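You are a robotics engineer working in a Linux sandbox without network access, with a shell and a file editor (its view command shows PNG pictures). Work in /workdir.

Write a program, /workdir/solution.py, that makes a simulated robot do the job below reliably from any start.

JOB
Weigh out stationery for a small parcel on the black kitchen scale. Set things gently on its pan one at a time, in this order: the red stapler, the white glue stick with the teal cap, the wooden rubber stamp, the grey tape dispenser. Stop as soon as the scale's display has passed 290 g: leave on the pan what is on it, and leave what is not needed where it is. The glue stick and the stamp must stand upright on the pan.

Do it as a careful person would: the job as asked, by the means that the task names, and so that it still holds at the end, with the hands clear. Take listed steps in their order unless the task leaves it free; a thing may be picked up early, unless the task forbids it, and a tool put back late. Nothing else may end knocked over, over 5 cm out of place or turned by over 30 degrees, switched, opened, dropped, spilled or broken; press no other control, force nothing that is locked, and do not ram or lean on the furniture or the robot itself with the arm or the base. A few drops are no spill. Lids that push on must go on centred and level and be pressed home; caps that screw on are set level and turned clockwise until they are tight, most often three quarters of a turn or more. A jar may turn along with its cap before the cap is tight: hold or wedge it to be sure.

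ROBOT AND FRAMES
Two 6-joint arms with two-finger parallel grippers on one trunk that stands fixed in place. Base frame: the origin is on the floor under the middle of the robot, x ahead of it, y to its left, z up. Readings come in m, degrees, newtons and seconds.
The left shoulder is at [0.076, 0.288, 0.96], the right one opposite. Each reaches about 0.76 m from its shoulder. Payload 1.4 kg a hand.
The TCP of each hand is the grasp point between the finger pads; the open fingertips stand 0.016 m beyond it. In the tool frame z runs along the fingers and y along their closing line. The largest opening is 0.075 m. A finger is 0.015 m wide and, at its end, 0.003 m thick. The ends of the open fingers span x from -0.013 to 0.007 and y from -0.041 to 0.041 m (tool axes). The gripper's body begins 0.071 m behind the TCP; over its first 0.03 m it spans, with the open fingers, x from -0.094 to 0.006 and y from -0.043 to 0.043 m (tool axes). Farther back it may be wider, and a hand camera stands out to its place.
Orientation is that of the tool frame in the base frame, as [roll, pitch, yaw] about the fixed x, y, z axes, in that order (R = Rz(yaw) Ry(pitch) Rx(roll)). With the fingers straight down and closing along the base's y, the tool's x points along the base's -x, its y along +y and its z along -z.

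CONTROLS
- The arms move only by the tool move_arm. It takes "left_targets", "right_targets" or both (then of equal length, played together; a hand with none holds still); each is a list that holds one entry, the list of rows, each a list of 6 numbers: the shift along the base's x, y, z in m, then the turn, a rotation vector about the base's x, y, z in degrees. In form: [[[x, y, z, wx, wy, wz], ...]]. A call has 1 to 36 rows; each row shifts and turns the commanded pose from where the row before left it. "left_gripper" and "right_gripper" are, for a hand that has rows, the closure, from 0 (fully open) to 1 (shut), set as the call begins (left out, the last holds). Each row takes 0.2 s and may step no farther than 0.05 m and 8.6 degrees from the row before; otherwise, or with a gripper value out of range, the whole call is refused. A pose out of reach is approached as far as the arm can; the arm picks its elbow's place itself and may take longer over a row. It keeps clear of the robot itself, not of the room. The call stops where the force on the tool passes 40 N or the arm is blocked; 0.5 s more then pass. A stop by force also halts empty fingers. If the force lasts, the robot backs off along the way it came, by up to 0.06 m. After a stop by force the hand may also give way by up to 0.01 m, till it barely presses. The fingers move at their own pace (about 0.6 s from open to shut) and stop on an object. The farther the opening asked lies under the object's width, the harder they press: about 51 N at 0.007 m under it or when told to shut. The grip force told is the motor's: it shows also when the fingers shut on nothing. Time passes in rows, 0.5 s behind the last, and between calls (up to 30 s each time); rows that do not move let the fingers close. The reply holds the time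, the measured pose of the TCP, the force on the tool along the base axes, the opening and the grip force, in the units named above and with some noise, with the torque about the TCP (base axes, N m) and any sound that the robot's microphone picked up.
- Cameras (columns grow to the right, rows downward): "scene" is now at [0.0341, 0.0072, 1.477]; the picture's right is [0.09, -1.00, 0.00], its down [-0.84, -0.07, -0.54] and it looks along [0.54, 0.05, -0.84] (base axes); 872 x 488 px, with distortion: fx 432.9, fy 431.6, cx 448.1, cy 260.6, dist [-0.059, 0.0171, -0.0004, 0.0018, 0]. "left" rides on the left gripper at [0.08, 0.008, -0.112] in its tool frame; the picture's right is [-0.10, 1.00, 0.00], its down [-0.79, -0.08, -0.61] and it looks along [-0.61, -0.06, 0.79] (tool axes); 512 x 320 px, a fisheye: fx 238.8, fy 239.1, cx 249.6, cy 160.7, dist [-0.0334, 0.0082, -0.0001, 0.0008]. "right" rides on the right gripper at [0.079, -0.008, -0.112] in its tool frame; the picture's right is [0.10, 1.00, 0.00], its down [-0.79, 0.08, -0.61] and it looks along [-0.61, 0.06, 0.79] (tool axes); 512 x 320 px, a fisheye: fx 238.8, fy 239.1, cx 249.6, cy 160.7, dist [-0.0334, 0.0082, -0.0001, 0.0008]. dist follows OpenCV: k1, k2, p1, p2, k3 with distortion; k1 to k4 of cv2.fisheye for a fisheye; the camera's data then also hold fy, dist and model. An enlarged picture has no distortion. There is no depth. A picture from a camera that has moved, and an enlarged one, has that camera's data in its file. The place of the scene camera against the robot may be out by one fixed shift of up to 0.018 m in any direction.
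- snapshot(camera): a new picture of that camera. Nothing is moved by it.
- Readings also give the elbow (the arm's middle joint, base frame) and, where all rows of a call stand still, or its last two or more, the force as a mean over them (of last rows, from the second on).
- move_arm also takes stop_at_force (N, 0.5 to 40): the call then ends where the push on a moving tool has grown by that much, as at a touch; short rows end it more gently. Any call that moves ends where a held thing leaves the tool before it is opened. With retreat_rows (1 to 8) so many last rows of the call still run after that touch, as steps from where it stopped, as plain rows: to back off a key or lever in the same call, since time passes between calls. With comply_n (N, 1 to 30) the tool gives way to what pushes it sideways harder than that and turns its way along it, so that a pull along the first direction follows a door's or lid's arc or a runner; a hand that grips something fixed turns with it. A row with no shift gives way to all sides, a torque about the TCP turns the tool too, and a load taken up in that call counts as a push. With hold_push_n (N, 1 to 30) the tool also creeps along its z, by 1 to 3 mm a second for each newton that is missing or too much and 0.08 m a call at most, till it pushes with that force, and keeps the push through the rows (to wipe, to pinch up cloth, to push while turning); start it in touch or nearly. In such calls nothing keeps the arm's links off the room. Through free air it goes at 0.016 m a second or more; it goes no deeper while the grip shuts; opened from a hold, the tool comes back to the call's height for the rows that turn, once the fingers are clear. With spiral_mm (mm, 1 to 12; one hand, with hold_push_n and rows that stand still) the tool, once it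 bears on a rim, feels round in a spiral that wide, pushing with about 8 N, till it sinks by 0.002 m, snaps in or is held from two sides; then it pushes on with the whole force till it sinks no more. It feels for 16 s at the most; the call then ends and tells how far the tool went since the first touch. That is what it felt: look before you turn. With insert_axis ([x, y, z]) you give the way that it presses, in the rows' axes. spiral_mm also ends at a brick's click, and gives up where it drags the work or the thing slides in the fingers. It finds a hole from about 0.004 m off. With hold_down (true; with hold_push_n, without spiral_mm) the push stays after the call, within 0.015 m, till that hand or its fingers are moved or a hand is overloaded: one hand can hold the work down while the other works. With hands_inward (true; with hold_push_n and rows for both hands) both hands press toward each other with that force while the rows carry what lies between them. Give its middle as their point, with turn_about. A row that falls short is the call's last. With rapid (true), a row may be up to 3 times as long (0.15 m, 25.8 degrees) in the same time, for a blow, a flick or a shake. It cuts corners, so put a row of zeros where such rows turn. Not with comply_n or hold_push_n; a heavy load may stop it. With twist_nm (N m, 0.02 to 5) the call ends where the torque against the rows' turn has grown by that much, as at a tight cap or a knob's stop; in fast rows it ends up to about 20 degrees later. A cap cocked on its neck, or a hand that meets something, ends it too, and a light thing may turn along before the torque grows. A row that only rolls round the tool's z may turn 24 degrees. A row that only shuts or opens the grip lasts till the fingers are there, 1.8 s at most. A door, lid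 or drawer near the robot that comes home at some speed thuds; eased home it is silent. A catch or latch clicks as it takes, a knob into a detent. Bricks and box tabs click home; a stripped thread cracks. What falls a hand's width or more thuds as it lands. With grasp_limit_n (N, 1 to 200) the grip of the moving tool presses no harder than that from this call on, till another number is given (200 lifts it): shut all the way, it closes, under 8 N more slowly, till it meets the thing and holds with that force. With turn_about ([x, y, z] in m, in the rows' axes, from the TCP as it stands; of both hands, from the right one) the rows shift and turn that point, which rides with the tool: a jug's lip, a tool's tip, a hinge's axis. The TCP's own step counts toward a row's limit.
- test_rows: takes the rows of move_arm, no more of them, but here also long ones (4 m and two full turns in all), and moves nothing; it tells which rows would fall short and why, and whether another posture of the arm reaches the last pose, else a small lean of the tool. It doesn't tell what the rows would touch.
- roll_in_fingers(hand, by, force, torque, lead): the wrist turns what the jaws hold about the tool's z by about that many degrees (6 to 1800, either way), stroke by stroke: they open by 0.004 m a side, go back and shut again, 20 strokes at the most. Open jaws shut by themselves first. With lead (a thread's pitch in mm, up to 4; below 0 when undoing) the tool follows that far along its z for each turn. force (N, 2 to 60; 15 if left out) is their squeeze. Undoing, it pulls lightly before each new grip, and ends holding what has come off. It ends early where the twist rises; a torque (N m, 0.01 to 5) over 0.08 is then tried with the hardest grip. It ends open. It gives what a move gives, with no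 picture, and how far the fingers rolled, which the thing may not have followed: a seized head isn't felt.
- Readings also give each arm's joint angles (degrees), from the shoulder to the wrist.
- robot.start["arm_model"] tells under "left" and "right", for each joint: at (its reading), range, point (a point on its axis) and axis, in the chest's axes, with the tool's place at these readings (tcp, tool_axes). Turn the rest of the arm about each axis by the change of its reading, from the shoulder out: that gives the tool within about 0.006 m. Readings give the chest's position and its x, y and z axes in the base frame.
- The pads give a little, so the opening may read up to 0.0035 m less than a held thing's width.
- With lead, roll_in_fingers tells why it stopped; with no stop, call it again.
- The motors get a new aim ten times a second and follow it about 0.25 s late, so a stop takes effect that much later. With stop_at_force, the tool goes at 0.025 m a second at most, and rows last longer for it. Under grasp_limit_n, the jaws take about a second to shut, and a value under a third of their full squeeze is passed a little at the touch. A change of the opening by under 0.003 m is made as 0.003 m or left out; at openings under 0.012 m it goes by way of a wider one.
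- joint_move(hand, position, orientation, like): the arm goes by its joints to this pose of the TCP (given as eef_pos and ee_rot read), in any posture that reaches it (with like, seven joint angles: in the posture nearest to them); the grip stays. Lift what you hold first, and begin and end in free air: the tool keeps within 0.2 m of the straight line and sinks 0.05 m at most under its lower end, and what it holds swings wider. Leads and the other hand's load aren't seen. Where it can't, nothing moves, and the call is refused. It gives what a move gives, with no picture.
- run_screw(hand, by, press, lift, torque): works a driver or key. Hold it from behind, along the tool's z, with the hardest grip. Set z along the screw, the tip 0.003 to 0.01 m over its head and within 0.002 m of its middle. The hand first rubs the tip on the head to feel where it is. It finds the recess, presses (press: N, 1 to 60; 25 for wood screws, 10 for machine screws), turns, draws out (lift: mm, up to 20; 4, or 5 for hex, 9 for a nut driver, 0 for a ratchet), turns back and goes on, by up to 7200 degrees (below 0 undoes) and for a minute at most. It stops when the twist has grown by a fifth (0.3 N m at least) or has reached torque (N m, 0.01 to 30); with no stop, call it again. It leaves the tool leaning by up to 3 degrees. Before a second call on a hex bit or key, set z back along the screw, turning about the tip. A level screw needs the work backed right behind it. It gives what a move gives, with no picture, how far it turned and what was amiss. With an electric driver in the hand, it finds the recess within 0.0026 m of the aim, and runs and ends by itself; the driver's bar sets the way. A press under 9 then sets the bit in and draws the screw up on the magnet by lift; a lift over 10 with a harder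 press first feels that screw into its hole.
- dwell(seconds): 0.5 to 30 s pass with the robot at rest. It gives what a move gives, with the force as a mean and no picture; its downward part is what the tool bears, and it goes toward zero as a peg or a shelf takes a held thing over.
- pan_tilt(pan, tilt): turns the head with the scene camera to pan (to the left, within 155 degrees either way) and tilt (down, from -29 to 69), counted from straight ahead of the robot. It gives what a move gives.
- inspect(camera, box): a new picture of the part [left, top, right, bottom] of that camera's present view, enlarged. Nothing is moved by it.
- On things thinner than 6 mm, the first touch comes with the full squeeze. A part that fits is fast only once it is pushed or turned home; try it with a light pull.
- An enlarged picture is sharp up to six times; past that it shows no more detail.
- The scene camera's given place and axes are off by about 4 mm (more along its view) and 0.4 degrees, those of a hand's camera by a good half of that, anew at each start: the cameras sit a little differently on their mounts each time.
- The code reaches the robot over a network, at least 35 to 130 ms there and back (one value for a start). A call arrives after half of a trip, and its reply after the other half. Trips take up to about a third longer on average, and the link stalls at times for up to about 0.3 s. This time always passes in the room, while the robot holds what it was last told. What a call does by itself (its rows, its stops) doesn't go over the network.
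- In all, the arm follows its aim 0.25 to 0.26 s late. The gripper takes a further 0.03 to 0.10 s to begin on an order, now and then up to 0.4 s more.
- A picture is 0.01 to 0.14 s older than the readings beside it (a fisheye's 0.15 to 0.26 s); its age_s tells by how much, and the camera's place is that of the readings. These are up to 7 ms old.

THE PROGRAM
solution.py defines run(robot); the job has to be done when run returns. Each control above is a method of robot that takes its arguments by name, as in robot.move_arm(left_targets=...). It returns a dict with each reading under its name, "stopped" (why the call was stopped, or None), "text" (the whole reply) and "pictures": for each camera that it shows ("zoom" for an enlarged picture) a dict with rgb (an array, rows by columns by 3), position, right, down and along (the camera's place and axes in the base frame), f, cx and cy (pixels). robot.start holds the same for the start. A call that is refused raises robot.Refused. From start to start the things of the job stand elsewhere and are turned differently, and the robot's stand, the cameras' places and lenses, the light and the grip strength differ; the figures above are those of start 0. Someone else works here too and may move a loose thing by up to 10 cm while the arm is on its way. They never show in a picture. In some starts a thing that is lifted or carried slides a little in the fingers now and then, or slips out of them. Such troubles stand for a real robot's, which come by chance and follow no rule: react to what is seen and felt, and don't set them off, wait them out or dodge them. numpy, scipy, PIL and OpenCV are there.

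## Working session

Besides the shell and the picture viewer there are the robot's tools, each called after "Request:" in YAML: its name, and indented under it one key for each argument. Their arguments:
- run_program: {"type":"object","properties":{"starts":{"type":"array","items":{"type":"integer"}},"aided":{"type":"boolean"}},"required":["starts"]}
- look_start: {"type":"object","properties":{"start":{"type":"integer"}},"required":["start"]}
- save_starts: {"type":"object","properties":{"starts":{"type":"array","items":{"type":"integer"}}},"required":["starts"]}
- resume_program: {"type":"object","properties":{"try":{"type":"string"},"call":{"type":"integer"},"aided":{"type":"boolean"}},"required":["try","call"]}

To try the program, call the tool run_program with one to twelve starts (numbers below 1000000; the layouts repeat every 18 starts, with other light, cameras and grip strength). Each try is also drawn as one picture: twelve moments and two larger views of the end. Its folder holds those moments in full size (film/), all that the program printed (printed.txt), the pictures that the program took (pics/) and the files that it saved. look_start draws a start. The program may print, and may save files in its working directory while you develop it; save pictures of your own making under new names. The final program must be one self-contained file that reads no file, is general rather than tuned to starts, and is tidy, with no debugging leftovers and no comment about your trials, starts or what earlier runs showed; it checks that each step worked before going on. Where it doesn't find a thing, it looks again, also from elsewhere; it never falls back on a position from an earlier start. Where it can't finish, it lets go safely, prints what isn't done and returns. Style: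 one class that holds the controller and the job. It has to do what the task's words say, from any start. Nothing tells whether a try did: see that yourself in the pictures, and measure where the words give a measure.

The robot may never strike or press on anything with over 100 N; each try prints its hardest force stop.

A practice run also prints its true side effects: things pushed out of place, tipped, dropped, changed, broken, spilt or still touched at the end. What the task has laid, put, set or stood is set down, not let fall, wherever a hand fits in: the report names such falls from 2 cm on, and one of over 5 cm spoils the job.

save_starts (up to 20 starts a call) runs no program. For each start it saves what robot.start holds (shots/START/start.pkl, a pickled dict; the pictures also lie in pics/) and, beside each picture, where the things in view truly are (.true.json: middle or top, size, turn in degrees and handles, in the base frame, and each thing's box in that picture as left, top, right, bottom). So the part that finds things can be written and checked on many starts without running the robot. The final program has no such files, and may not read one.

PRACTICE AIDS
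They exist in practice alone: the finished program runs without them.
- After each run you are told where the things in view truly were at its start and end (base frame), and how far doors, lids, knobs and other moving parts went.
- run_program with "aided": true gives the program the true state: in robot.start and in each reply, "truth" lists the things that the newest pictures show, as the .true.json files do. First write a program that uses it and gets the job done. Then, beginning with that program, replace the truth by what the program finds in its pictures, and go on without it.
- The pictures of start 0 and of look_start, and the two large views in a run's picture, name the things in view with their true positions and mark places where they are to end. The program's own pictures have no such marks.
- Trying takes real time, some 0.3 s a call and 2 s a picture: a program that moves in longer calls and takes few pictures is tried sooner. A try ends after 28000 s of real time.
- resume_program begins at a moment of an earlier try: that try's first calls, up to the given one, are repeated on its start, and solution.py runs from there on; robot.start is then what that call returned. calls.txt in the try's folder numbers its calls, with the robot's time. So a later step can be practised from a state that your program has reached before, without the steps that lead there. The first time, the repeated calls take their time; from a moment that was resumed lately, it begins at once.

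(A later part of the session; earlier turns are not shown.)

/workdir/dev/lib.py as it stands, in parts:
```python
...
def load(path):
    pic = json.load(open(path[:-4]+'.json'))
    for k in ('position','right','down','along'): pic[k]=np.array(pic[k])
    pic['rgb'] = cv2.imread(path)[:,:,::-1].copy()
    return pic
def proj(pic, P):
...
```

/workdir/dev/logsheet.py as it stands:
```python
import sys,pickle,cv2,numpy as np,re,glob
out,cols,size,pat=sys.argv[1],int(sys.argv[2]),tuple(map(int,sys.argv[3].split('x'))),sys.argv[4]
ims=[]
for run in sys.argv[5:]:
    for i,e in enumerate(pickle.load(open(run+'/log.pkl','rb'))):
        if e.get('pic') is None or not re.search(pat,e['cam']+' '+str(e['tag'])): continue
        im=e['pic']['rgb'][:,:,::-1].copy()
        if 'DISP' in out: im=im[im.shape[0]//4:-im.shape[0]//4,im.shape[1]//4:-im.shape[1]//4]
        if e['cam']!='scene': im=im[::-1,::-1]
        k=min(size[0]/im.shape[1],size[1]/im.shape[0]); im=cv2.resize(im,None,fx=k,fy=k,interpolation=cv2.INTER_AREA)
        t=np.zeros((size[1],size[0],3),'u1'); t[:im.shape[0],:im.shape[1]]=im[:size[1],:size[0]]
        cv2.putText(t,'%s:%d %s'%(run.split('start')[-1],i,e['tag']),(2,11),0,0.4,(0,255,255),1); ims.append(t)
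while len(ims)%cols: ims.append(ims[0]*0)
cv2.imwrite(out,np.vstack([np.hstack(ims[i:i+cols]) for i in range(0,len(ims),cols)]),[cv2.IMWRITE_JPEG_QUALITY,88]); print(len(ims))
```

View /workdir/start0/pics/000_scene.png

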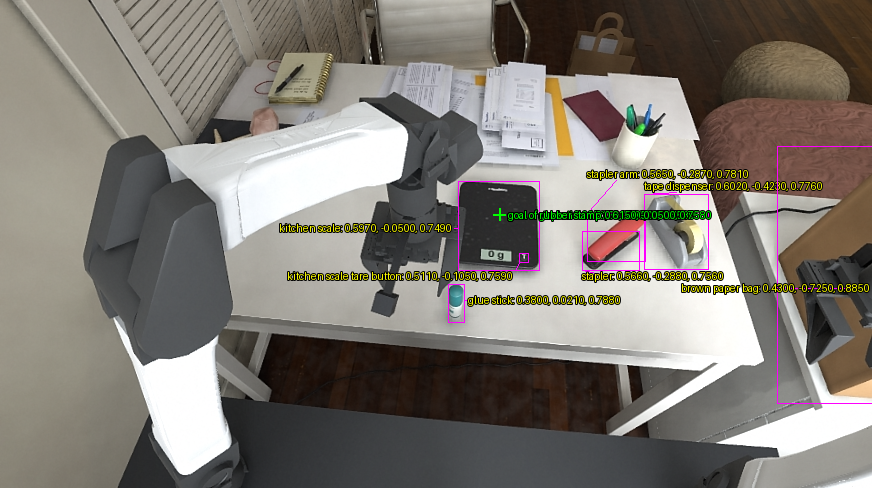

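```bash
cd /workdir && python3 -c "
import pickle,json
s=pickle.load(open('shots/0/start.pkl','rb'))
print(s.keys())
print(json.dumps(s['arm_model'])[:2500])
print(s['text'][:1500] if 'text' in s else '')
print(open('shots/0/pics/000_scene.true.json').read()[:3000])
"; ls shots/0/pics; ls runs/007_start8 runs/007_start8/film; python3 -c "import cv2,scipy,numpy,PIL,sys;print(cv2.__version__,scipy.__version__,numpy.__version__,PIL.__version__,sys.version)"
```

```text
dict_keys(['stopped', 'text', 'clock', 'left_eef_pos', 'left_ee_rot', 'left_force', 'left_torque', 'left_grip_width', 'left_grip_force', 'left_joint angles', 'left_elbow', 'right_eef_pos', 'right_ee_rot', 'right_force', 'right_torque', 'right_grip_width', 'right_grip_force', 'right_joint angles', 'right_elbow', 'chest position', 'chest axes', 'head pan, tilt', 'pictures', 'arm_model'])
{"left": {"at": [35.35, 23.19, 0.0, 85.1, 71.39, 90.31, 35.07], "range": [[-148.0, 173.0], [-88.0, 118.0], [0.0, 0.0], [2.0, 175.0], [-88.0, 88.0], [2.0, 178.0], [-118.0, 118.0]], "point": [[0.06, 0.3, -0.0409], [0.0763, 0.2884, 0.0], [0.0763, 0.2884, 0.0], [0.1611, 0.2283, 0.2427], [0.3662, 0.0828, 0.2228], [0.3988, 0.0597, 0.149], [0.3668, 0.0826, 0.1135]], "axis": [[0.0, 0.0, -1.0], [0.5786, 0.8156, 0.0], [0.0, 0.0, 0.0], [0.5786, 0.8156, 0.0], [0.5786, 0.8156, 0.0], [0.8156, -0.5785, 0.0056], [-0.0076, -0.0011, 1.0]], "slides": [false, false, false, false, false, false, false], "tcp": [0.3238, 0.083, -0.0179], "tool_axes": [[-1.0, 0.0048, -0.0076], [0.0048, 1.0, 0.0011], [0.0076, 0.0011, -1.0]]}, "right": {"at": [-36.99, 4.5, 0.0, 100.09, 75.26, 90.55, -36.9], "range": [[-148.0, 173.0], [-88.0, 118.0], [0.0, 0.0], [2.0, 175.0], [-88.0, 88.0], [2.0, 178.0], [-118.0, 118.0]], "point": [[0.06, -0.3, -0.0409], [0.076, -0.312,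 0.0], [0.076, -0.312, 0.0], [0.0925, -0.3245, 0.2632], [0.294, -0.4762, 0.2595], [0.3257, -0.5001, 0.1856], [0.294, -0.4767, 0.1502]], "axis": [[0.0, 0.0, 1.0], [0.6017, 0.7987, 0.0], [0.0, 0.0, 0.0], [0.6017, 0.7987, 0.0], [0.6017, 0.7987, 0.0], [-0.7987, 0.6017, -0.0025], [-0.0037, -0.0092, -1.0]], "slides": [false, false, false, false, false, false, false], "tcp": [0.2495, -0.4778, 0.0194], "tool_axes": [[-1.0, 0.0016, 0.0037], [0.0016, 1.0, -0.0092], [-0.0037, -0.0092, -1.0]]}}
clock: 0.0
left_eef_pos: [0.3239, 0.083, 0.9421]
left_ee_rot: [179.9, 0.4, 179.7]
left_force: [-1.4, 0.7, 0.2]
left_torque: [-0.01, 0.0, 0.01]
left_grip_width: 0.075
left_grip_force: 0.0
left_joint angles: [35.3, 23.2, 0.0, 85.1, 71.4, 90.3, 35.1]
left_elbow: [0.1609, 0.2279, 1.203]
right_eef_pos: [0.2494, -0.4779, 0.9794]
right_ee_rot: [-179.5, -0.2, 179.9]
right_force: [-0.1, -0.2, 0.2]
right_torque: [-0.01, -0.03, -0.01]
right_grip_width: 0.075
right_grip_force: 0.0
right_joint angles: [-37.0, 4.5, 0.0, 100.1, 75.3, 90.5, -36.9]
right_elbow: [0.0933, -0.3239, 1.2231]
chest position: [0.0001, 0.0001, 0.9602]
chest axes: [[1.0, 0.0, 0.0], [0.0, 1.0, 0.0], [0.0, 0.0, 1.0]]
head pan, tilt: [5.1, 57.0]
{"time_s": 0.0, "things": [{"name": "stapler", "centre": [0.566, -0.288, 0.756], "size": [0.15, 0.038, 0.032], "yaw": 133.0, "tilt": 0, "foot_top_z": [0.74, 0.772], "box": [582, 231, 639, 270]}, {"name": "kitchen scale pan", "top": [0.615, -0.05, 0.758], "size": [0.146, 0.14], "yaw": -90.0}, {"name": "glue stick", "centre": [0.38, 0.021, 0.788], "size": [0.025, 0.024, 0.097], "yaw": -139.0, "tilt": 0, "foot_top_z": [0.74, 0.837], "box": [448, 284, 464, 322]}, {"name": "rubber stamp", "centre": [0.517, 0.152, 0.779], "size": [0.062, 0.032, 0.078], "yaw": 133.0, "tilt": 0, "foot_top_z": [0.74, 0.818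], "handles": [[0.517, 0.152, 0.801]]}, {"name": "tape dispenser", "centre": [0.602, -0.423, 0.776], "size": [0.15, 0.058, 0.072], "yaw": -161.0, "tilt": 0, "foot_top_z": [0.74, 0.812], "box": [644, 194, 708, 269]}, {"name": "kitchen scale tare button", "centre": [0.511, -0.105, 0.759], "handles": [[0.511, -0.105, 0.761]], "moves": "slides", "axis": [0.0, 0.0, -1.0], "now": -0.0, "shut_open": [0.0, 0.002], "box": [519, 253, 528, 262]}, {"name": "brown paper bag", "centre": [0.43, -0.725, 0.885], "corners": [[0.575, -0.81, 0.74], [0.575, -0.64, 0.884], [0.285, -0.64, 0.74], [0.285, -0.81, 0.74]], "top_z": 1.166, "box": [777, 146, 924, 403]}, {"name": "kitchen scale", "centre": [0.597, -0.05, 0.749], "size": [0.17, 0.22, 0.018], "yaw": -90.0, "tilt": 0, "foot_top_z": [0.74, 0.758], "box": [458, 181, 539, 270]}, {"name": "stapler arm", "centre": [0.565, -0.287, 0.781], "handles": [[0.593, -0.317, 0.796]], "moves": "turns", "axis": [0.73, 0.68, 0.0], "pivot": [0.526, -0.245, 0.764], "now": -0.0, "shut_open": [0.0, 9.0], "box": [587, 213, 645, 261]}]}
000_left.json
000_left.png
000_left.true.json
000_right.json
000_right.png
000_right.true.json
000_scene.json
000_scene.png
000_scene.true.json
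runs/007_start8:
calls.txt
film
film.png
log.pkl
pics
printed.txt
solution.py

runs/007_start8/film:
00_0s.png
01_19s.png
02_31s.png
03_54s.png
04_65s.png
05_83s.png
06_100s.png
07_111s.png
08_135s.png
09_157s.png
10_185s.png
11_199s.png
4.12.0 1.16.1 2.3.5 12.3.0 3.13.15 (main, Aug  5 2026, 12:25:43) [GCC 15.3.0]
```

```bash
cd /workdir && cat > dev/layouts.py <<'E'
from lib import *
for st in range(18):
    T={}
    for c in ['scene','left','right']:
        for t in json.load(open(f'shots/{st}/pics/000_{c}.true.json'))['things']: T[t['name']]=t
    d=pickle.load(open(f'shots/{st}/start.pkl','rb'))
    s='%2d'%st
    for n in ('kitchen scale','stapler','glue stick','rubber stamp','tape dispenser'):
        t=T.get(n); s+=' | %s'%('%.2f %5.2f %4d'%(*t['centre'][:2],t['yaw']) if t else '      -        ')
    print(s,'| L',np.round(d['left_eef_pos'],2),'R',np.round(d['right_eef_pos'],2), set(tuple(T[n]['size']) for n in T if n in('stapler','glue stick','rubber stamp'))==set([(0.15,0.038,0.032),(0.025,0.024,0.097),(0.062,0.032,0.078)]))
log=pickle.load(open('runs/007_start12/log.pkl','rb'))
for e in log[3:20:4]: print(e['cam'],e['tag'],{k:v for k,v in e['pic'].items() if k in('f','cx','cy')},e['pic']['rgb'].shape)
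print({k:v for k,v in pickle.load(open('shots/12/start.pkl','rb'))['pictures']['right'].items() if k!='rgb'})
E
python3 dev/layouts.py; python3 dev/logsheet.py dev/a.jpg 5 330x330 'stapler (far|above|near|at|shut|hover|free)' runs/007_start12 runs/007_start13 runs/007_start8
```

```text
 0 | 0.60 -0.05  -90 | 0.57 -0.29  133 | 0.38  0.02 -139 | 0.52  0.15  133 | 0.60 -0.42 -161 | L [0.32 0.08 0.94] R [ 0.25 -0.48  0.98] True
 1 | 0.56 -0.14  -90 | 0.49 -0.31  156 | 0.41 -0.07  101 | 0.38  0.01 -141 | 0.43 -0.43  165 | L [0.27 0.04 0.94] R [ 0.21 -0.51  1.03] True
 2 | 0.52 -0.05  -90 | 0.47 -0.24  -96 | 0.34  0.12 -159 | 0.38  0.20   26 | 0.44 -0.40  -31 | L [0.31 0.12 0.98] R [ 0.26 -0.47  0.98] True
 3 | 0.51 -0.06  -90 | 0.55 -0.23 -136 | 0.42  0.15  113 | 0.37  0.29 -117 | 0.47 -0.38 -170 | L [0.37 0.14 0.94] R [ 0.26 -0.47  0.94] True
 4 | 0.51 -0.19  -90 | 0.44 -0.33  160 | 0.33 -0.01 -121 | 0.34  0.07   42 | 0.48 -0.47 -165 | L [0.27 0.   0.94] R [ 0.32 -0.23  0.94] True
 5 | 0.58 -0.05  -90 | 0.51 -0.26 -110 | 0.37  0.04   -1 | 0.36  0.17 -133 | 0.50 -0.47  174 | L [0.26 0.08 1.01] R [ 0.36 -0.22  0.94] True
 6 | 0.57 -0.05  -90 | 0.46 -0.25   82 | 0.43  0.14  135 | 0.36  0.17  -16 | 0.54 -0.42 -173 | L [0.36 0.15 0.94] R [ 0.26 -0.47  0.98] True
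 7 | 0.46 -0.16  -90 | 0.38 -0.33    0 | 0.31 -0.06 -161 | 0.38  0.17  112 | 0.43 -0.46   41 | L [0.27 0.04 0.94] R [ 0.31 -0.25  0.98] True
 8 | 0.41 -0.05  -90 | 0.47 -0.21  -24 | 0.28  0.08   72 | 0.27  0.29   -7 | 0.43 -0.42  -79 | L [0.26 0.08 1.01] R [ 0.26 -0.46  0.97] True
 9 | 0.46 -0.18  -90 | 0.45 -0.35  132 | 0.36 -0.03   78 | 0.34  0.05  -33 | 0.47 -0.54 -159 | L [ 0.27 -0.    0.97] R [ 0.34 -0.32  0.99] True
10 | 0.50 -0.05  -90 | 0.44 -0.28   82 | 0.30  0.06  124 | 0.27  0.27   72 | 0.45 -0.48  135 | L [0.31 0.13 0.98] R [ 0.31 -0.11  0.99] True
11 | 0.51 -0.05  -90 | 0.47 -0.28 -128 | 0.34  0.01  144 | 0.35  0.16   91 | 0.36 -0.47   63 | L [0.32 0.11 0.94] R [ 0.24 -0.48  0.97] True
12 | 0.45 -0.05  -90 | 0.39 -0.26  155 | 0.31  0.08  173 | 0.35  0.26  137 | 0.42 -0.43   43 | L [0.32 0.1  0.94] R [ 0.26 -0.09  1.  ] True
13 | 0.53 -0.05  -90 | 0.52 -0.23  -12 | 0.43  0.08   72 | 0.41  0.23  -52 | 0.52 -0.42   58 | L [0.3  0.15 0.98] R [ 0.32 -0.53  0.94] True
14 | 0.51  0.00  -90 | 0.56 -0.20 -117 | 0.43  0.12 -144 | 0.43  0.24 -171 | 0.57 -0.39    4 | L [0.36 0.16 0.94] R [ 0.27 -0.46  0.99] True
15 | 0.45 -0.05  -90 | 0.44 -0.26 -110 | 0.38  0.11 -144 | 0.35  0.24  -44 | 0.47 -0.47  -98 | L [0.26 0.1  1.01] R [ 0.31 -0.13  1.  ] True
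16 | 0.62 -0.05  -90 | 0.57 -0.25  169 | 0.41  0.10   71 | 0.39  0.28 -179 | 0.59 -0.44    5 | L [0.37 0.15 0.94] R [ 0.26 -0.47  0.99] True
17 | 0.47 -0.10  -90 | 0.43 -0.27  -18 | 0.30 -0.06   94 | 0.33  0.06   67 | 0.54 -0.49 -138 | L [0.27 0.03 0.94] R [ 0.34 -0.3   0.94] True
left scale {'f': 272.9, 'cx': 254.8, 'cy': 359.2} (512, 512, 3)
right scale {'f': 272.9, 'cx': 254.8, 'cy': 359.2} (512, 512, 3)
right stapler near {'f': 272.9, 'cx': 254.8, 'cy': 344.6} (512, 512, 3)
right stapler lifted {'f': 272.9, 'cx': 254.8, 'cy': 344.6} (512, 512, 3)
scene stapler disp {'f': 2783.7, 'cx': 513.3, 'cy': -113.4} (487, 872, 3)
{'position': array([ 0.1769, -0.0984,  1.1148]), 'right': array([-0.0963,  0.9954,  0.0079]), 'down': array([0.7861, 0.0712, 0.6139]), 'along': array([ 0.6105,  0.0653, -0.7893]), 'f': 238.8, 'cx': 249.6, 'cy': 160.7, 'fy': 239.1, 'dist': array([-0.0334,  0.0082, -0.0001,  0.0008]), 'model': 'fisheye', 'age_s': 0.213}
25
```

View /workdir/dev/a.jpg

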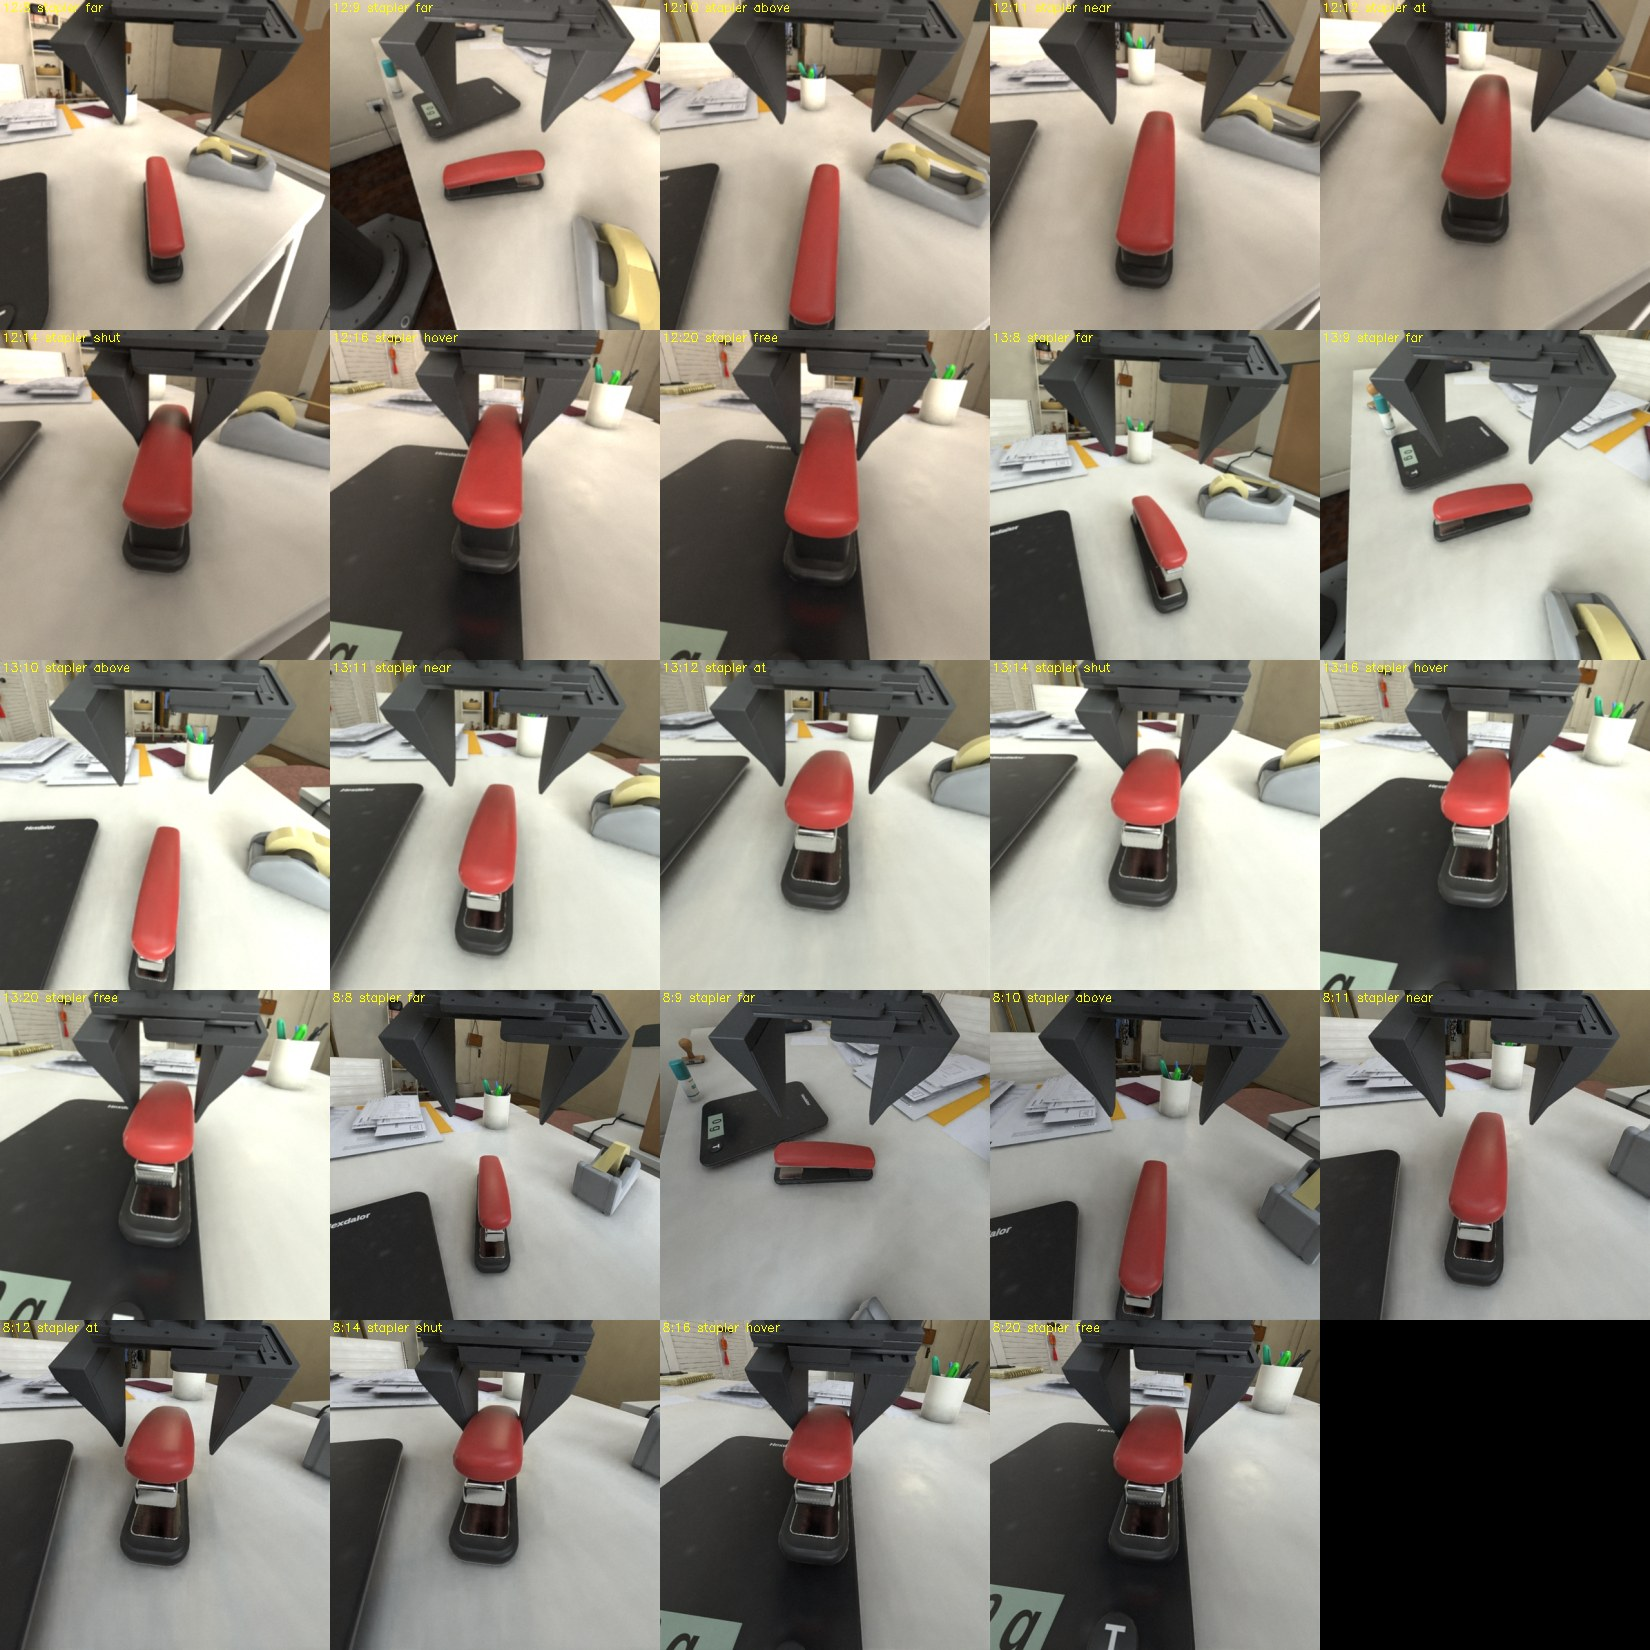

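```bash
mkdir -p /workdir/src && cd /workdir && cat > dev/hsvstat.py <<'E'
from lib import *
V=pickle.load(open('dev/views.pkl','rb'))
pts={'stapler':[(0,0,.054),(.04,0,.05),(-.04,0,.055)],'glue stick':[(0,0,.08),(0,0,.088)],'rubber stamp':[(0,0,.061),(0,0,0.068)],'tape dispenser':[]}
def white(rgb):
    s=rgb[::4,::4].reshape(-1,3).astype('f'); mx,mn=s.max(1),s.min(1)
    ok=(mx-mn<0.3*mx); s=s[ok]; v=s.sum(1); s=s[v>=np.percentile(v,60)]
    return np.median(s,0)
out={}
for v in V:
    if 'raw' in v and v['tag']!='scale' and v['tag'].split()[-1] not in('above','near','far'): continue
    w=white(v['pic']['rgb']); im=v['pic']['rgb'].astype('f')/w; hsv=cv2.cvtColor(cv2.GaussianBlur(im,(0,0),1),cv2.COLOR_RGB2HSV)
    for n,P in pts.items():
        if not v['tag'].startswith(n) or not P: continue
        t=v['T'][n]; C=np.array(t['centre']); C[2]=.74
        uv=proj(v['pic'],np.array(P)@Rot.from_euler('z',t['yaw'],degrees=True).as_matrix().T+C).astype(int)
        if (uv<0).any() or (uv>=im.shape[1::-1]).any(): continue
        h=np.median(hsv[uv[:,1],uv[:,0]],0); out.setdefault(n,[]).append('%s %s h%.0f s%.2f v%.2f w%s'%(v['run'][-3:],v['cam'][0],(h[0]+90)%360-90,h[1],h[2],w.astype(int)))
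for n in out: print(n); print(' | '.join(out[n]))
E
python3 dev/hsvstat.py
python3 dev/logsheet.py dev/a.jpg 5 330x330 '(glue stick|rubber stamp) (above|near|at|shut|hover)' runs/007_start12 runs/007_start13
```

```text
stapler
t10 s h1 s0.58 v0.84 w[181 176 162] | t13 s h3 s0.58 v0.83 w[211 215 205] | rt2 s h1 s0.59 v0.92 w[188 184 179] | rt8 s h4 s0.56 v0.86 w[189 187 186] | t12 r h1 s0.55 v0.81 w[228 215 193] | t12 r h3 s0.60 v0.78 w[228 216 198] | t12 r h3 s0.57 v0.80 w[215 204 186] | t12 r h2 s0.56 v0.77 w[207 196 178] | t13 r h4 s0.55 v0.82 w[221 223 211] | t13 r h2 s0.60 v0.72 w[223 225 213] | t13 r h2 s0.59 v0.74 w[251 253 239] | t13 r h4 s0.58 v0.68 w[229 231 217] | rt8 r h3 s0.52 v0.87 w[190 193 188] | rt8 r h2 s0.61 v0.74 w[166 168 165] | rt8 r h5 s0.57 v0.78 w[160 162 158] | rt8 r h6 s0.48 v0.78 w[185 186 182]
glue stick
t10 s h187 s0.47 v0.89 w[162 156 144] | t13 s h188 s0.45 v0.89 w[191 194 184] | rt2 s h189 s0.45 v0.94 w[168 165 159] | rt8 s h190 s0.49 v0.89 w[167 165 162] | t12 l h180 s0.45 v0.44 w[165 153 134] | t12 l h187 s0.54 v0.76 w[164 152 134] | t12 l h185 s0.56 v0.63 w[179 165 146] | t12 l h185 s0.55 v0.53 w[173 160 140] | t13 l h180 s0.50 v0.42 w[219 223 215] | t13 l h187 s0.54 v0.82 w[209 212 205] | t13 l h187 s0.53 v0.75 w[211 214 207] | t13 l h186 s0.62 v0.67 w[210 213 205] | rt8 l h178 s0.49 v0.37 w[151 146 137] | rt8 l h180 s0.42 v0.43 w[139 133 125] | rt8 l h178 s0.47 v0.36 w[159 153 144] | rt8 l h179 s0.45 v0.37 w[149 143 134]
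rubber stamp
t10 s h32 s0.43 v1.01 w[159 153 140] | t13 s h32 s0.43 v0.98 w[181 183 173] | rt2 s h32 s0.45 v0.99 w[158 155 150] | rt8 s h29 s0.43 v0.94 w[162 159 155] | t12 l h30 s0.53 v0.70 w[169 157 138] | t12 l h31 s0.50 v0.77 w[178 165 144] | t12 l h31 s0.55 v0.68 w[176 163 145] | t12 l h32 s0.55 v0.62 w[165 153 134] | t13 l h32 s0.43 v0.91 w[240 243 233] | t13 l h30 s0.41 v0.99 w[213 216 208] | t13 l h31 s0.44 v0.87 w[216 219 211] | t13 l h32 s0.51 v0.68 w[195 197 189] | rt8 l h30 s0.48 v0.72 w[152 147 137] | rt8 l h31 s0.45 v0.67 w[141 135 126] | rt8 l h31 s0.53 v0.68 w[165 159 149] | rt8 l h32 s0.53 v0.56 w[149 144 134]
20
```

View /workdir/dev/a.jpg

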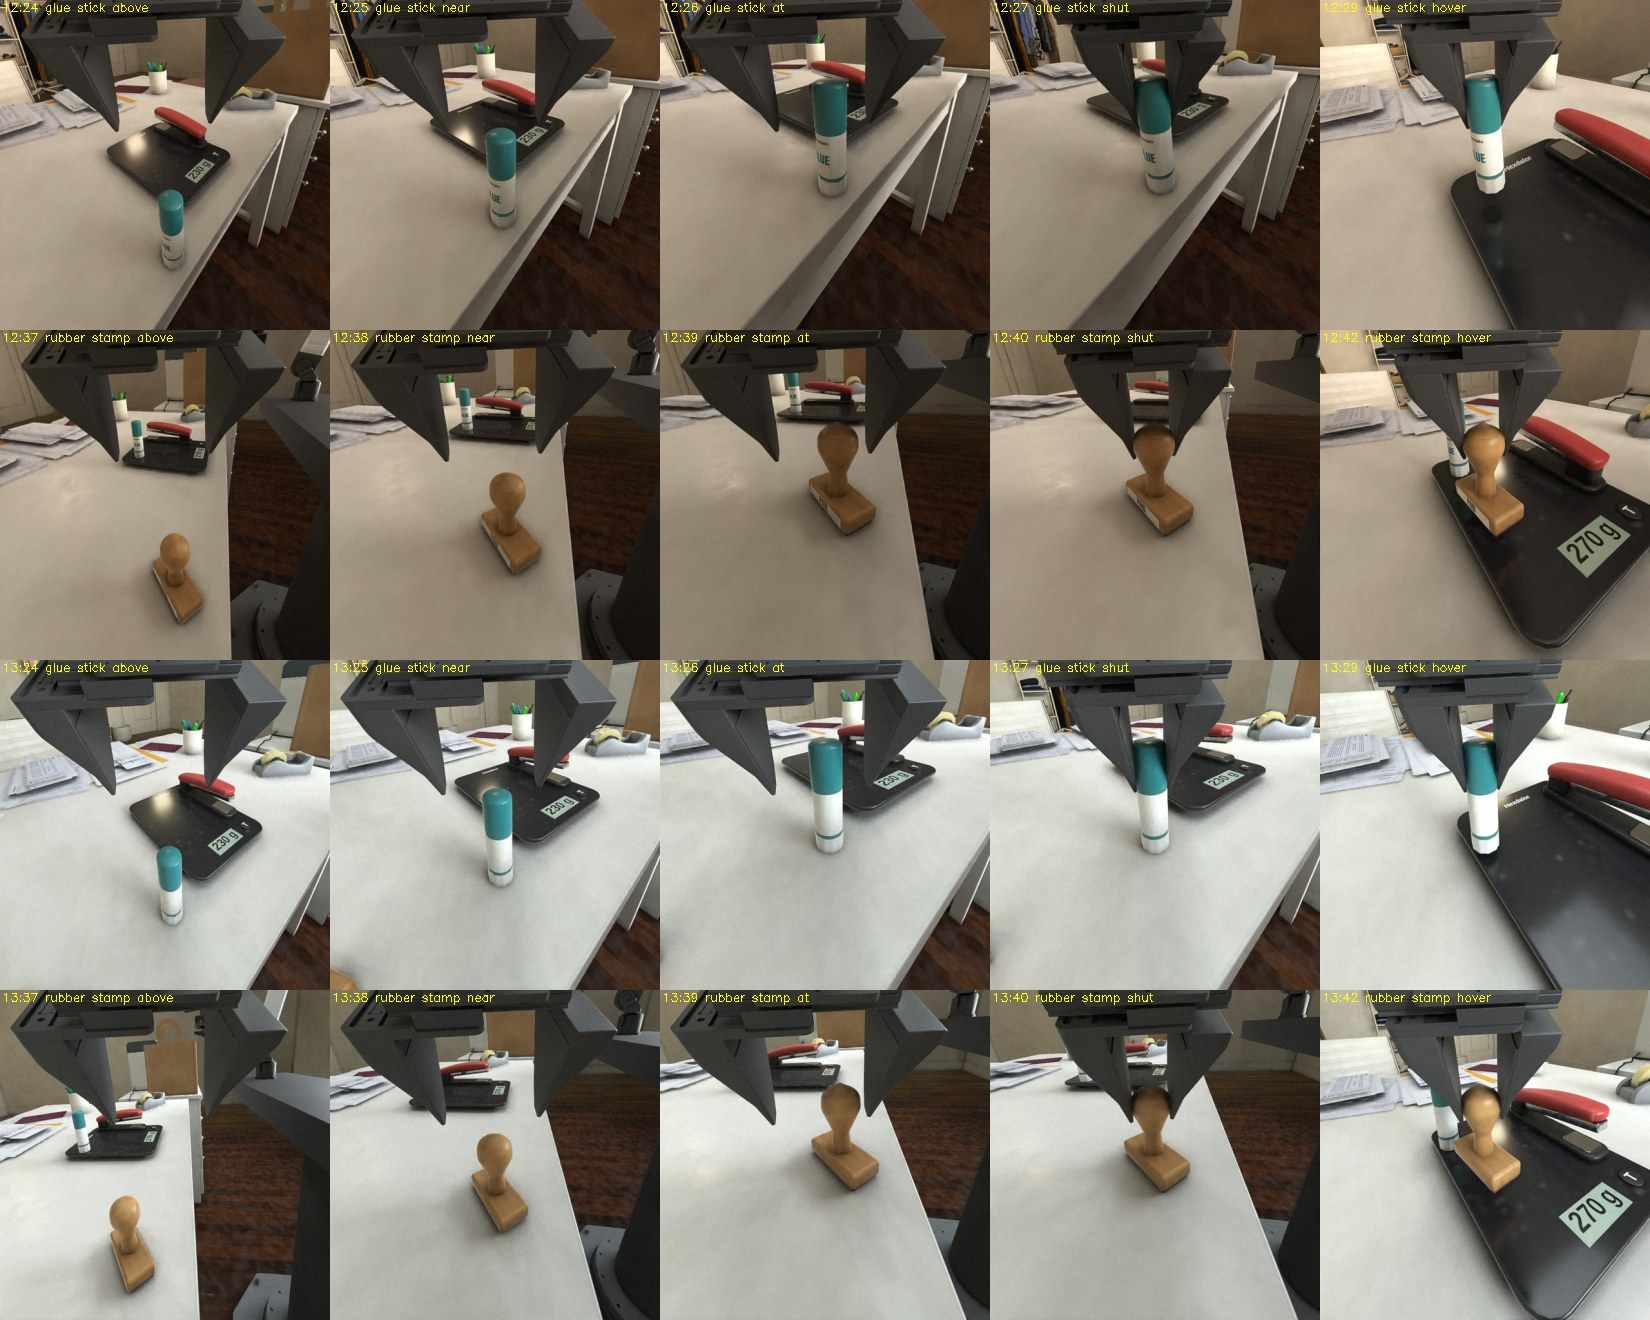

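```bash
cd /workdir && cat > src/geom.py <<'E'
import cv2
import numpy as np
from scipy.ndimage import gaussian_filter1d
from scipy.spatial.transform import Rotation


# ---------------------------------------------------------------- geometry
# A pose is a 4 x 4 matrix. A step is a shift and a rotation vector (m, rad)
# along the base axes, about the pose's own origin. Most helpers take stacks.

def pose(position=(0, 0, 0), rotation=np.eye(3)):
    position = np.asarray(position, float)
    result = np.zeros(np.broadcast_shapes(position.shape[:-1], rotation.shape[:-2]) + (4, 4))
    result[..., :3, :3], result[..., :3, 3], result[..., 3, 3] = rotation, position, 1
    return result


def turn(axes, degrees):
    degrees = np.asarray(degrees, float)
    if len(axes) == 1 and degrees.ndim:
        degrees = degrees[:, None]
    return Rotation.from_euler(axes, degrees, degrees=True).as_matrix()


def inverse(T):
    back = np.swapaxes(T[..., :3, :3], -1, -2)
    return pose(-(back @ T[..., :3, 3:])[..., 0], back)


def apply(T, points):
    return np.asarray(points) @ np.swapaxes(T[..., :3, :3], -1, -2) + T[..., None, :3, 3]


def stepped(T, step):
    return pose(T[..., :3, 3] + step[..., :3], Rotation.from_rotvec(step[..., 3:]).as_matrix() @ T[..., :3, :3])


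def step_between(A, B):
    rotation = Rotation.from_matrix(B[..., :3, :3] @ np.swapaxes(A[..., :3, :3], -1, -2))
    return np.concatenate([B[..., :3, 3] - A[..., :3, 3], rotation.as_rotvec()], axis=-1)


def raised(T, height):
    return pose(T[..., :3, 3] + [0, 0, height], T[..., :3, :3])


def lean(T):
    """Degrees by which a pose's z leans from the vertical."""
    return np.degrees(np.arccos(np.clip(T[..., 2, 2], -1, 1)))


def spread(across, up, tilt, yaw):
    """Standard deviations of a step, from mm and degrees."""
    return np.r_[np.array([across, across, up]) / 1000, np.radians([tilt, tilt, yaw])]


# ------------------------------------------------------------------ shapes
# A shape is a list of convex parts, (colour, corner points), stacked along z.
# The builders take millimetres.

def lathe(*profile):
    """Round part from (radius, height) pairs."""
    angle = np.radians(np.arange(0, 360, 15))
    return np.vstack([np.c_[r * np.cos(angle), r * np.sin(angle), np.full(24, z)] for r, z in profile]) / 1000


def slab(half_x, half_y, corner, *heights, x=0):
    """Part with a rounded rectangle for its plan."""
    angle = np.radians([start + along for start in range(0, 360, 90) for along in (1, 23, 45, 67, 89)])
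    rim = np.c_[np.cos(angle), np.sin(angle)]
    plan = corner * rim + np.sign(rim) * [half_x - corner, half_y - corner] + [x, 0]
    return np.vstack([np.c_[plan, np.full(20, z)] for z in heights]) / 1000


def loft(*sections):
    """Long part from (x, half width, bottom, top, radius of the upper corners) sections."""
    arc = np.radians([0, 30, 60, 90])
    half = np.vstack([np.c_[np.full(5, x), np.r_[w, w - r + r * np.cos(arc)], np.r_[low, top - r + r * np.sin(arc)]]
                      for x, w, low, top, r in sections])
    return np.vstack([half, half * [1, -1, 1]]) / 1000


def corners(shape):
    return np.vstack([points for _, points in shape])


# ---------------------------------------------------------------- pictures

# hue and its tolerance, least saturation, and the mix of linear R, G, B that is high inside
COLOURS = {'red': (0, 15, 0.33, (1, -1, 0)), 'teal': (186, 25, 0.25, (-1, 0.5, 0.5)),
           'wood': (30, 11, 0.28, (1, 0, -1)), 'tape': (51, 10, 0.22, (0, 1, -1))}


def desk_white(rgb):
    """Colour of the bright, neutral surface that fills much of a picture."""
    some = rgb[::4, ::4].reshape(-1, 3).astype(np.float32)
    some = some[np.ptp(some, axis=1) <= 0.3 * some.max(axis=1)]
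    return np.median(some[some.sum(axis=1) >= np.percentile(some.sum(axis=1), 60)], axis=0)


def layers(rgb, white):
    """For each colour, a picture of two channels: its tone and its mask."""
    balanced = rgb.astype(np.float32) / white
    linear = balanced ** 2.2
    hue, saturation, value = cv2.split(cv2.cvtColor(cv2.GaussianBlur(balanced, (0, 0), 1), cv2.COLOR_RGB2HSV))
    grey = linear.mean(axis=2)
    found = {'dark': (-grey, value < 0.58), 'light': (grey, value > 0.58)}
    for colour, (middle, tolerance, least, mix) in COLOURS.items():
        mask = (abs((hue - middle + 180) % 360 - 180) < tolerance) & (saturation > least) & (value > 0.22)
        found[colour] = (linear @ np.float32(mix), mask)
    return {colour: np.dstack([tone, cv2.GaussianBlur(mask.astype(np.float32), (0, 0), 0.8)])
            for colour, (tone, mask) in found.items()}


def project(view, points):
    local = apply(inverse(view['camera']), points)
    return local[:, :2] / np.maximum(local[:, 2:], 0.01) * view['f'] + view['centre']


def sample(image, pixels):
    return cv2.remap(image, pixels.astype(np.float32), None, cv2.INTER_LINEAR, borderMode=cv2.BORDER_REPLICATE)


def paint(canvas, pixels, value):
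    hull = cv2.convexHull(np.round(np.clip(pixels, -4000, 4000) * 4).astype(np.int32))
    cv2.fillConvexPoly(canvas, hull, value, shift=2)


def outline(view, shape, T):
    """Points along the colour edges that a shape shows: place, outward normal, colour, and whether in sight."""
    eye = apply(inverse(T), [view['camera'][:3, 3]])[0, 2]
    parts = sorted(shape, key=lambda part: -max(part[1][:, 2].min() - eye, eye - part[1][:, 2].max(), 0))
    labels = np.zeros(view['hidden'].shape, np.uint8)
    places, normals, owners = [], [], []
    for label, (colour, points) in enumerate(parts, 1):
        points = apply(T, points)
        pixels = project(view, points)
        paint(labels, pixels, label)
        if colour:
            first = cv2.convexHull(pixels.astype(np.float32), returnPoints=False).ravel()
            second = np.roll(first, -1)
            sides = pixels[second] - pixels[first]
            lengths = np.linalg.norm(sides, axis=1) + 1e-9
            ends = np.cumsum(lengths)
            at = np.arange(0.1, ends[-1], max(3, ends[-1] / 150))
            side = np.searchsorted(ends, at)
            share = ((ends[side] - at) / lengths[side])[:, None]
            places.append(points[first[side]] * share + points[second[side]] * (1 - share))
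            normals.append(sides[side, ::-1] * [1, -1] / lengths[side, None])
            owners.append(np.full(len(at), label))
    places, normals, owners = np.vstack(places), np.vstack(normals), np.concatenate(owners)
    pixels = project(view, places)
    limit = np.array(labels.shape[::-1]) - 1
    within, beyond = (np.clip(np.round(pixels + way * normals), 0, limit).astype(int).T for way in (-1.5, 2.5))
    colours = np.array([''] + [colour or '' for colour, _ in parts])
    shown = (labels[within[1], within[0]] == owners) & (colours[labels[beyond[1], beyond[0]]] != colours[owners])
    in_sight = (pixels > 4).all(axis=1) & (pixels < limit - 4).all(axis=1) & (view['hidden'][beyond[1], beyond[0]] == 0)
    return places[shown], normals[shown], colours[owners][shown], in_sight[shown]


def edges(view, pixels, normals, colours, reach):
    """How far out along each normal its colour ends (pixels), and how clear that edge is (0 to 1)."""
    along = np.arange(-reach - 3, reach + 3.1, 0.5)
    offsets, clear = np.zeros(len(pixels)), np.zeros(len(pixels))
    for colour in np.unique(colours):
        own = colours == colour
        profile = sample(view['layers'][colour], pixels[own, None] + along[:, None] * normals[own, None])
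        drop = -gaussian_filter1d(profile[..., 0], 2, axis=1, order=1)
        gate = profile[:, :-12, 1] * (1 - profile[:, 12:, 1])
        best = np.argmax(drop[:, 6:-6] * gate * np.exp(-0.5 * (along[6:-6] / reach) ** 2), axis=1)
        rows = np.arange(len(best))
        before, peak, after = (drop[rows, best + 6 + k] for k in (-1, 0, 1))
        fraction = np.clip(0.5 * (before - after) / np.minimum(before - 2 * peak + after, -1e-9), -1, 1)
        offsets[own] = along[best + 6] + 0.5 * fraction
        clear[own] = gate[rows, best] * np.clip(4 * peak / max(np.percentile(peak, 75), 1e-3), 0, 1)
    return offsets, clear


def pixels_per_metre(view, T):
    return view['f'] / max(apply(inverse(view['camera']), [T[:3, 3]])[0, 2], 0.05)


def align(view, shape, T, reach):
    """Slides a shape over the picture by up to reach (m) onto its colours; gives a score and the pose."""
    places, normals, colours, in_sight = outline(view, shape, T)
    if in_sight.sum() < 10:
        return 0, T
    scale = pixels_per_metre(view, T)
    pitch = max(1.5, reach * scale / 14)
    shifts = np.mgrid[-14:15, -14:15].reshape(2, -1).T * pitch
    pixels, score = project(view, places), np.zeros(len(shifts))
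    for colour in np.unique(colours[in_sight]):
        own = in_sight & (colours == colour)
        spots, out = pixels[own] + shifts[:, None], normals[own] * (pitch + 1.5)
        score += (sample(view['layers'][colour], spots - out) - sample(view['layers'][colour], spots + out))[..., 1].sum(1)
    best = np.argmax(score * (1 - 0.1 * np.linalg.norm(shifts, axis=1) / (14 * pitch)))
    return score[best] / len(places), pose(T[:3, 3] + view['camera'][:3, :2] @ shifts[best] / scale, T[:3, :3])


def fit(view, shape, T, expected, doubt):
    """Fits a shape's outline to the picture, starting at T, with the belief (expected, doubt).

    Gives the pose, the share of the visible outline that matches, the share that is visible,
    and what the picture alone says: a step from that pose and its covariance.
    """
    scale = pixels_per_metre(view, T)
    for reach in (12, 9, 6, 4, 3, 3):
        places, normals, colours, in_sight = outline(view, shape, T)
        if in_sight.sum() < 10:
            return dict(pose=T, match=0, visible=0)
        places, normals, colours = places[in_sight], normals[in_sight], colours[in_sight]
        offsets, clear = edges(view, project(view, places), normals, colours, reach)
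        local = apply(inverse(view['camera']), places)
        slope = np.c_[normals, -(normals * local[:, :2]).sum(1) / local[:, 2]] * view['f'] / local[:, 2:]
        slope = slope @ view['camera'][:3, :3].T
        slope = np.c_[slope, np.cross(places - T[:3, 3], slope)]
        # The lower edge of a dark thing runs into its shadow.
        trust = np.where((colours == 'dark') & (places @ T[:3, 2] - T[:3, 3] @ T[:3, 2] < 0.0175), 0.05, 1)
        noise = np.hypot(0.4, 0.0003 * scale)
        step = np.zeros(6)
        for _ in range(5):
            misses = offsets - slope @ step
            weights = trust * clear / (1 + (misses / (noise * reach / 3)) ** 2) * 25 / len(in_sight) / noise ** 2
            normal, pull = slope.T @ (slope * weights[:, None]), slope.T @ (weights * offsets)
            step = np.linalg.solve(normal + np.diag(doubt ** -2), pull + step_between(T, expected) / doubt ** 2)
        T = stepped(T, step)
    covariance = np.linalg.inv(normal + np.diag(spread(100, 100, 60, 60) ** -2))
    match = np.average(np.minimum(2 * clear, 1) * np.exp(-0.5 * (misses / (2 * noise)) ** 2), weights=trust)
    return dict(pose=T, match=match, visible=in_sight.mean(), step=covariance @ (pull - normal @ step), covariance=covariance)
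E
cat > dev/vis.py <<'E'
import sys,pickle,glob,json
sys.path.insert(0,'/workdir/src')
from geom import *
def mkview(pic,white=None):
    rgb=pic['rgb']; A=np.array([pic['right'],pic['down'],pic['along']]).T
    return dict(rgb=rgb,camera=pose(pic['position'],Rotation.from_matrix(A).as_matrix()),f=pic['f'],centre=np.array([pic['cx'],pic['cy']]),layers=layers(rgb,desk_white(rgb) if white is None else white),hidden=np.zeros(rgb.shape[:2],'u1'))
def overlay(view,shape,T,size=400,margin=25,label='',flip=False):
    P,n,c,ok=outline(view,shape,T); uv=project(view,P); d,cl=edges(view,uv,n,c,3)
    a=project(view,apply(T,corners(shape))); lo,hi=a.min(0)-margin,a.max(0)+margin; mid=(lo+hi)/2; k=size/(hi-lo).max()
    if flip: k=-k
    M=np.array([[k,0,size/2-k*mid[0]],[0,k,size/2-k*mid[1]]]); im=cv2.warpAffine(view['rgb'][:,:,::-1].copy(),M,(size,size),flags=cv2.INTER_CUBIC)
    for p,o,dd,w in zip(uv@M[:,:2].T+M[:,2],ok,d,cl):
        col=(255,0,0) if not o else (0,255,0) if (w>0.4 and abs(dd)<1.2) else (0,255,255) if w>0.4 else (255,0,255)
        cv2.circle(im,(int(p[0]*8),int(p[1]*8)),8,col,-1,cv2.LINE_AA,shift=3)
    cv2.putText(im,label,(2,12),0,0.42,(0,0,0),3); cv2.putText(im,label,(2,12),0,0.42,(255,255,255),1)
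    return im
def sheet(ims,cols,out='dev/a.jpg'):
    ims=list(ims)
    while len(ims)%cols: ims.append(ims[0]*0)
    cv2.imwrite(out,np.vstack([np.hstack(ims[i:i+cols]) for i in range(0,len(ims),cols)]),[cv2.IMWRITE_JPEG_QUALITY,88])
def handpose(r,h): return pose(r[h+'_eef_pos'],turn('xyz',r[h+'_ee_rot']))
E
cat > dev/fing.py <<'E'
from vis import *
log=pickle.load(open('runs/007_start13/log.pkl','rb')); ims=[]
for i in (9,14,37,27):
    e=log[i]; v=mkview(e['pic']); H=handpose(e['r'],e['cam']); w=e['r'][e['cam']+'_grip_width']
    im=cv2.resize(np.clip(v['rgb'][:,:,::-1]*1.8,0,255).astype('u1'),None,fx=1.6,fy=1.6)
    for s in (1,-1):
        F=np.array([[7,0,16],[-13,0,16],[7,3,16],[-13,3,16],[6,0,-71],[6,35,-71],[-80,0,-71],[-80,35,-71]])/1000+[0,w/2,0]; F[:,1]*=s
        uv=project(v,apply(H,F))*1.6+0.3
        for k,p in enumerate(uv): cv2.circle(im,tuple(p.astype(int)),2,(0,0,255),-1); cv2.putText(im,str(k),tuple(p.astype(int)+3),0,.4,(0,255,0))
    ims.append(im[380:]); print(e['tag'],w,e['pic']['f'],e['pic']['cx'],e['pic']['cy'],(inverse(H)@v['camera']).round(3)[:3,3])
sheet(ims,2)
l=pickle.load(open('runs/006_start13/log.pkl','rb'))
# exposure: same desk spot in different scene zooms
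for e in l:
    if e['cam']=='scene':
        v=mkview(e['pic']); out=[]
        for P in ([.45,0.05,.74],[.48,-.16,.74],[.42,.15,.74],[.5,-.33,.74]):
            u=project(v,[P])[0].astype(int)
            out.append(v['rgb'][u[1]-5:u[1]+5,u[0]-5:u[0]+5].mean().round() if (u>5).all() and u[0]<860 and u[1]<480 else None)
        print(e['tag'],out)
E
python3 dev/fing.py
```

```text
stapler far 0.075 272.9 254.8 344.6 [ 0.079 -0.009 -0.112]
stapler shut 0.0353 272.9 254.8 344.6 [ 0.079 -0.008 -0.112]
rubber stamp above 0.075 272.9 254.8 344.6 [ 0.079  0.008 -0.112]
glue stick shut 0.0235 272.9 254.8 344.6 [ 0.08   0.008 -0.112]
stapler [None, np.float64(194.0), None, np.float64(215.0)]
glue stick [np.float64(168.0), None, np.float64(190.0), None]
rubber stamp [None, None, np.float64(182.0), None]
tape dispenser [None, None, None, np.float64(201.0)]
kitchen scale pan [np.float64(161.0), np.float64(179.0), None, None]
```

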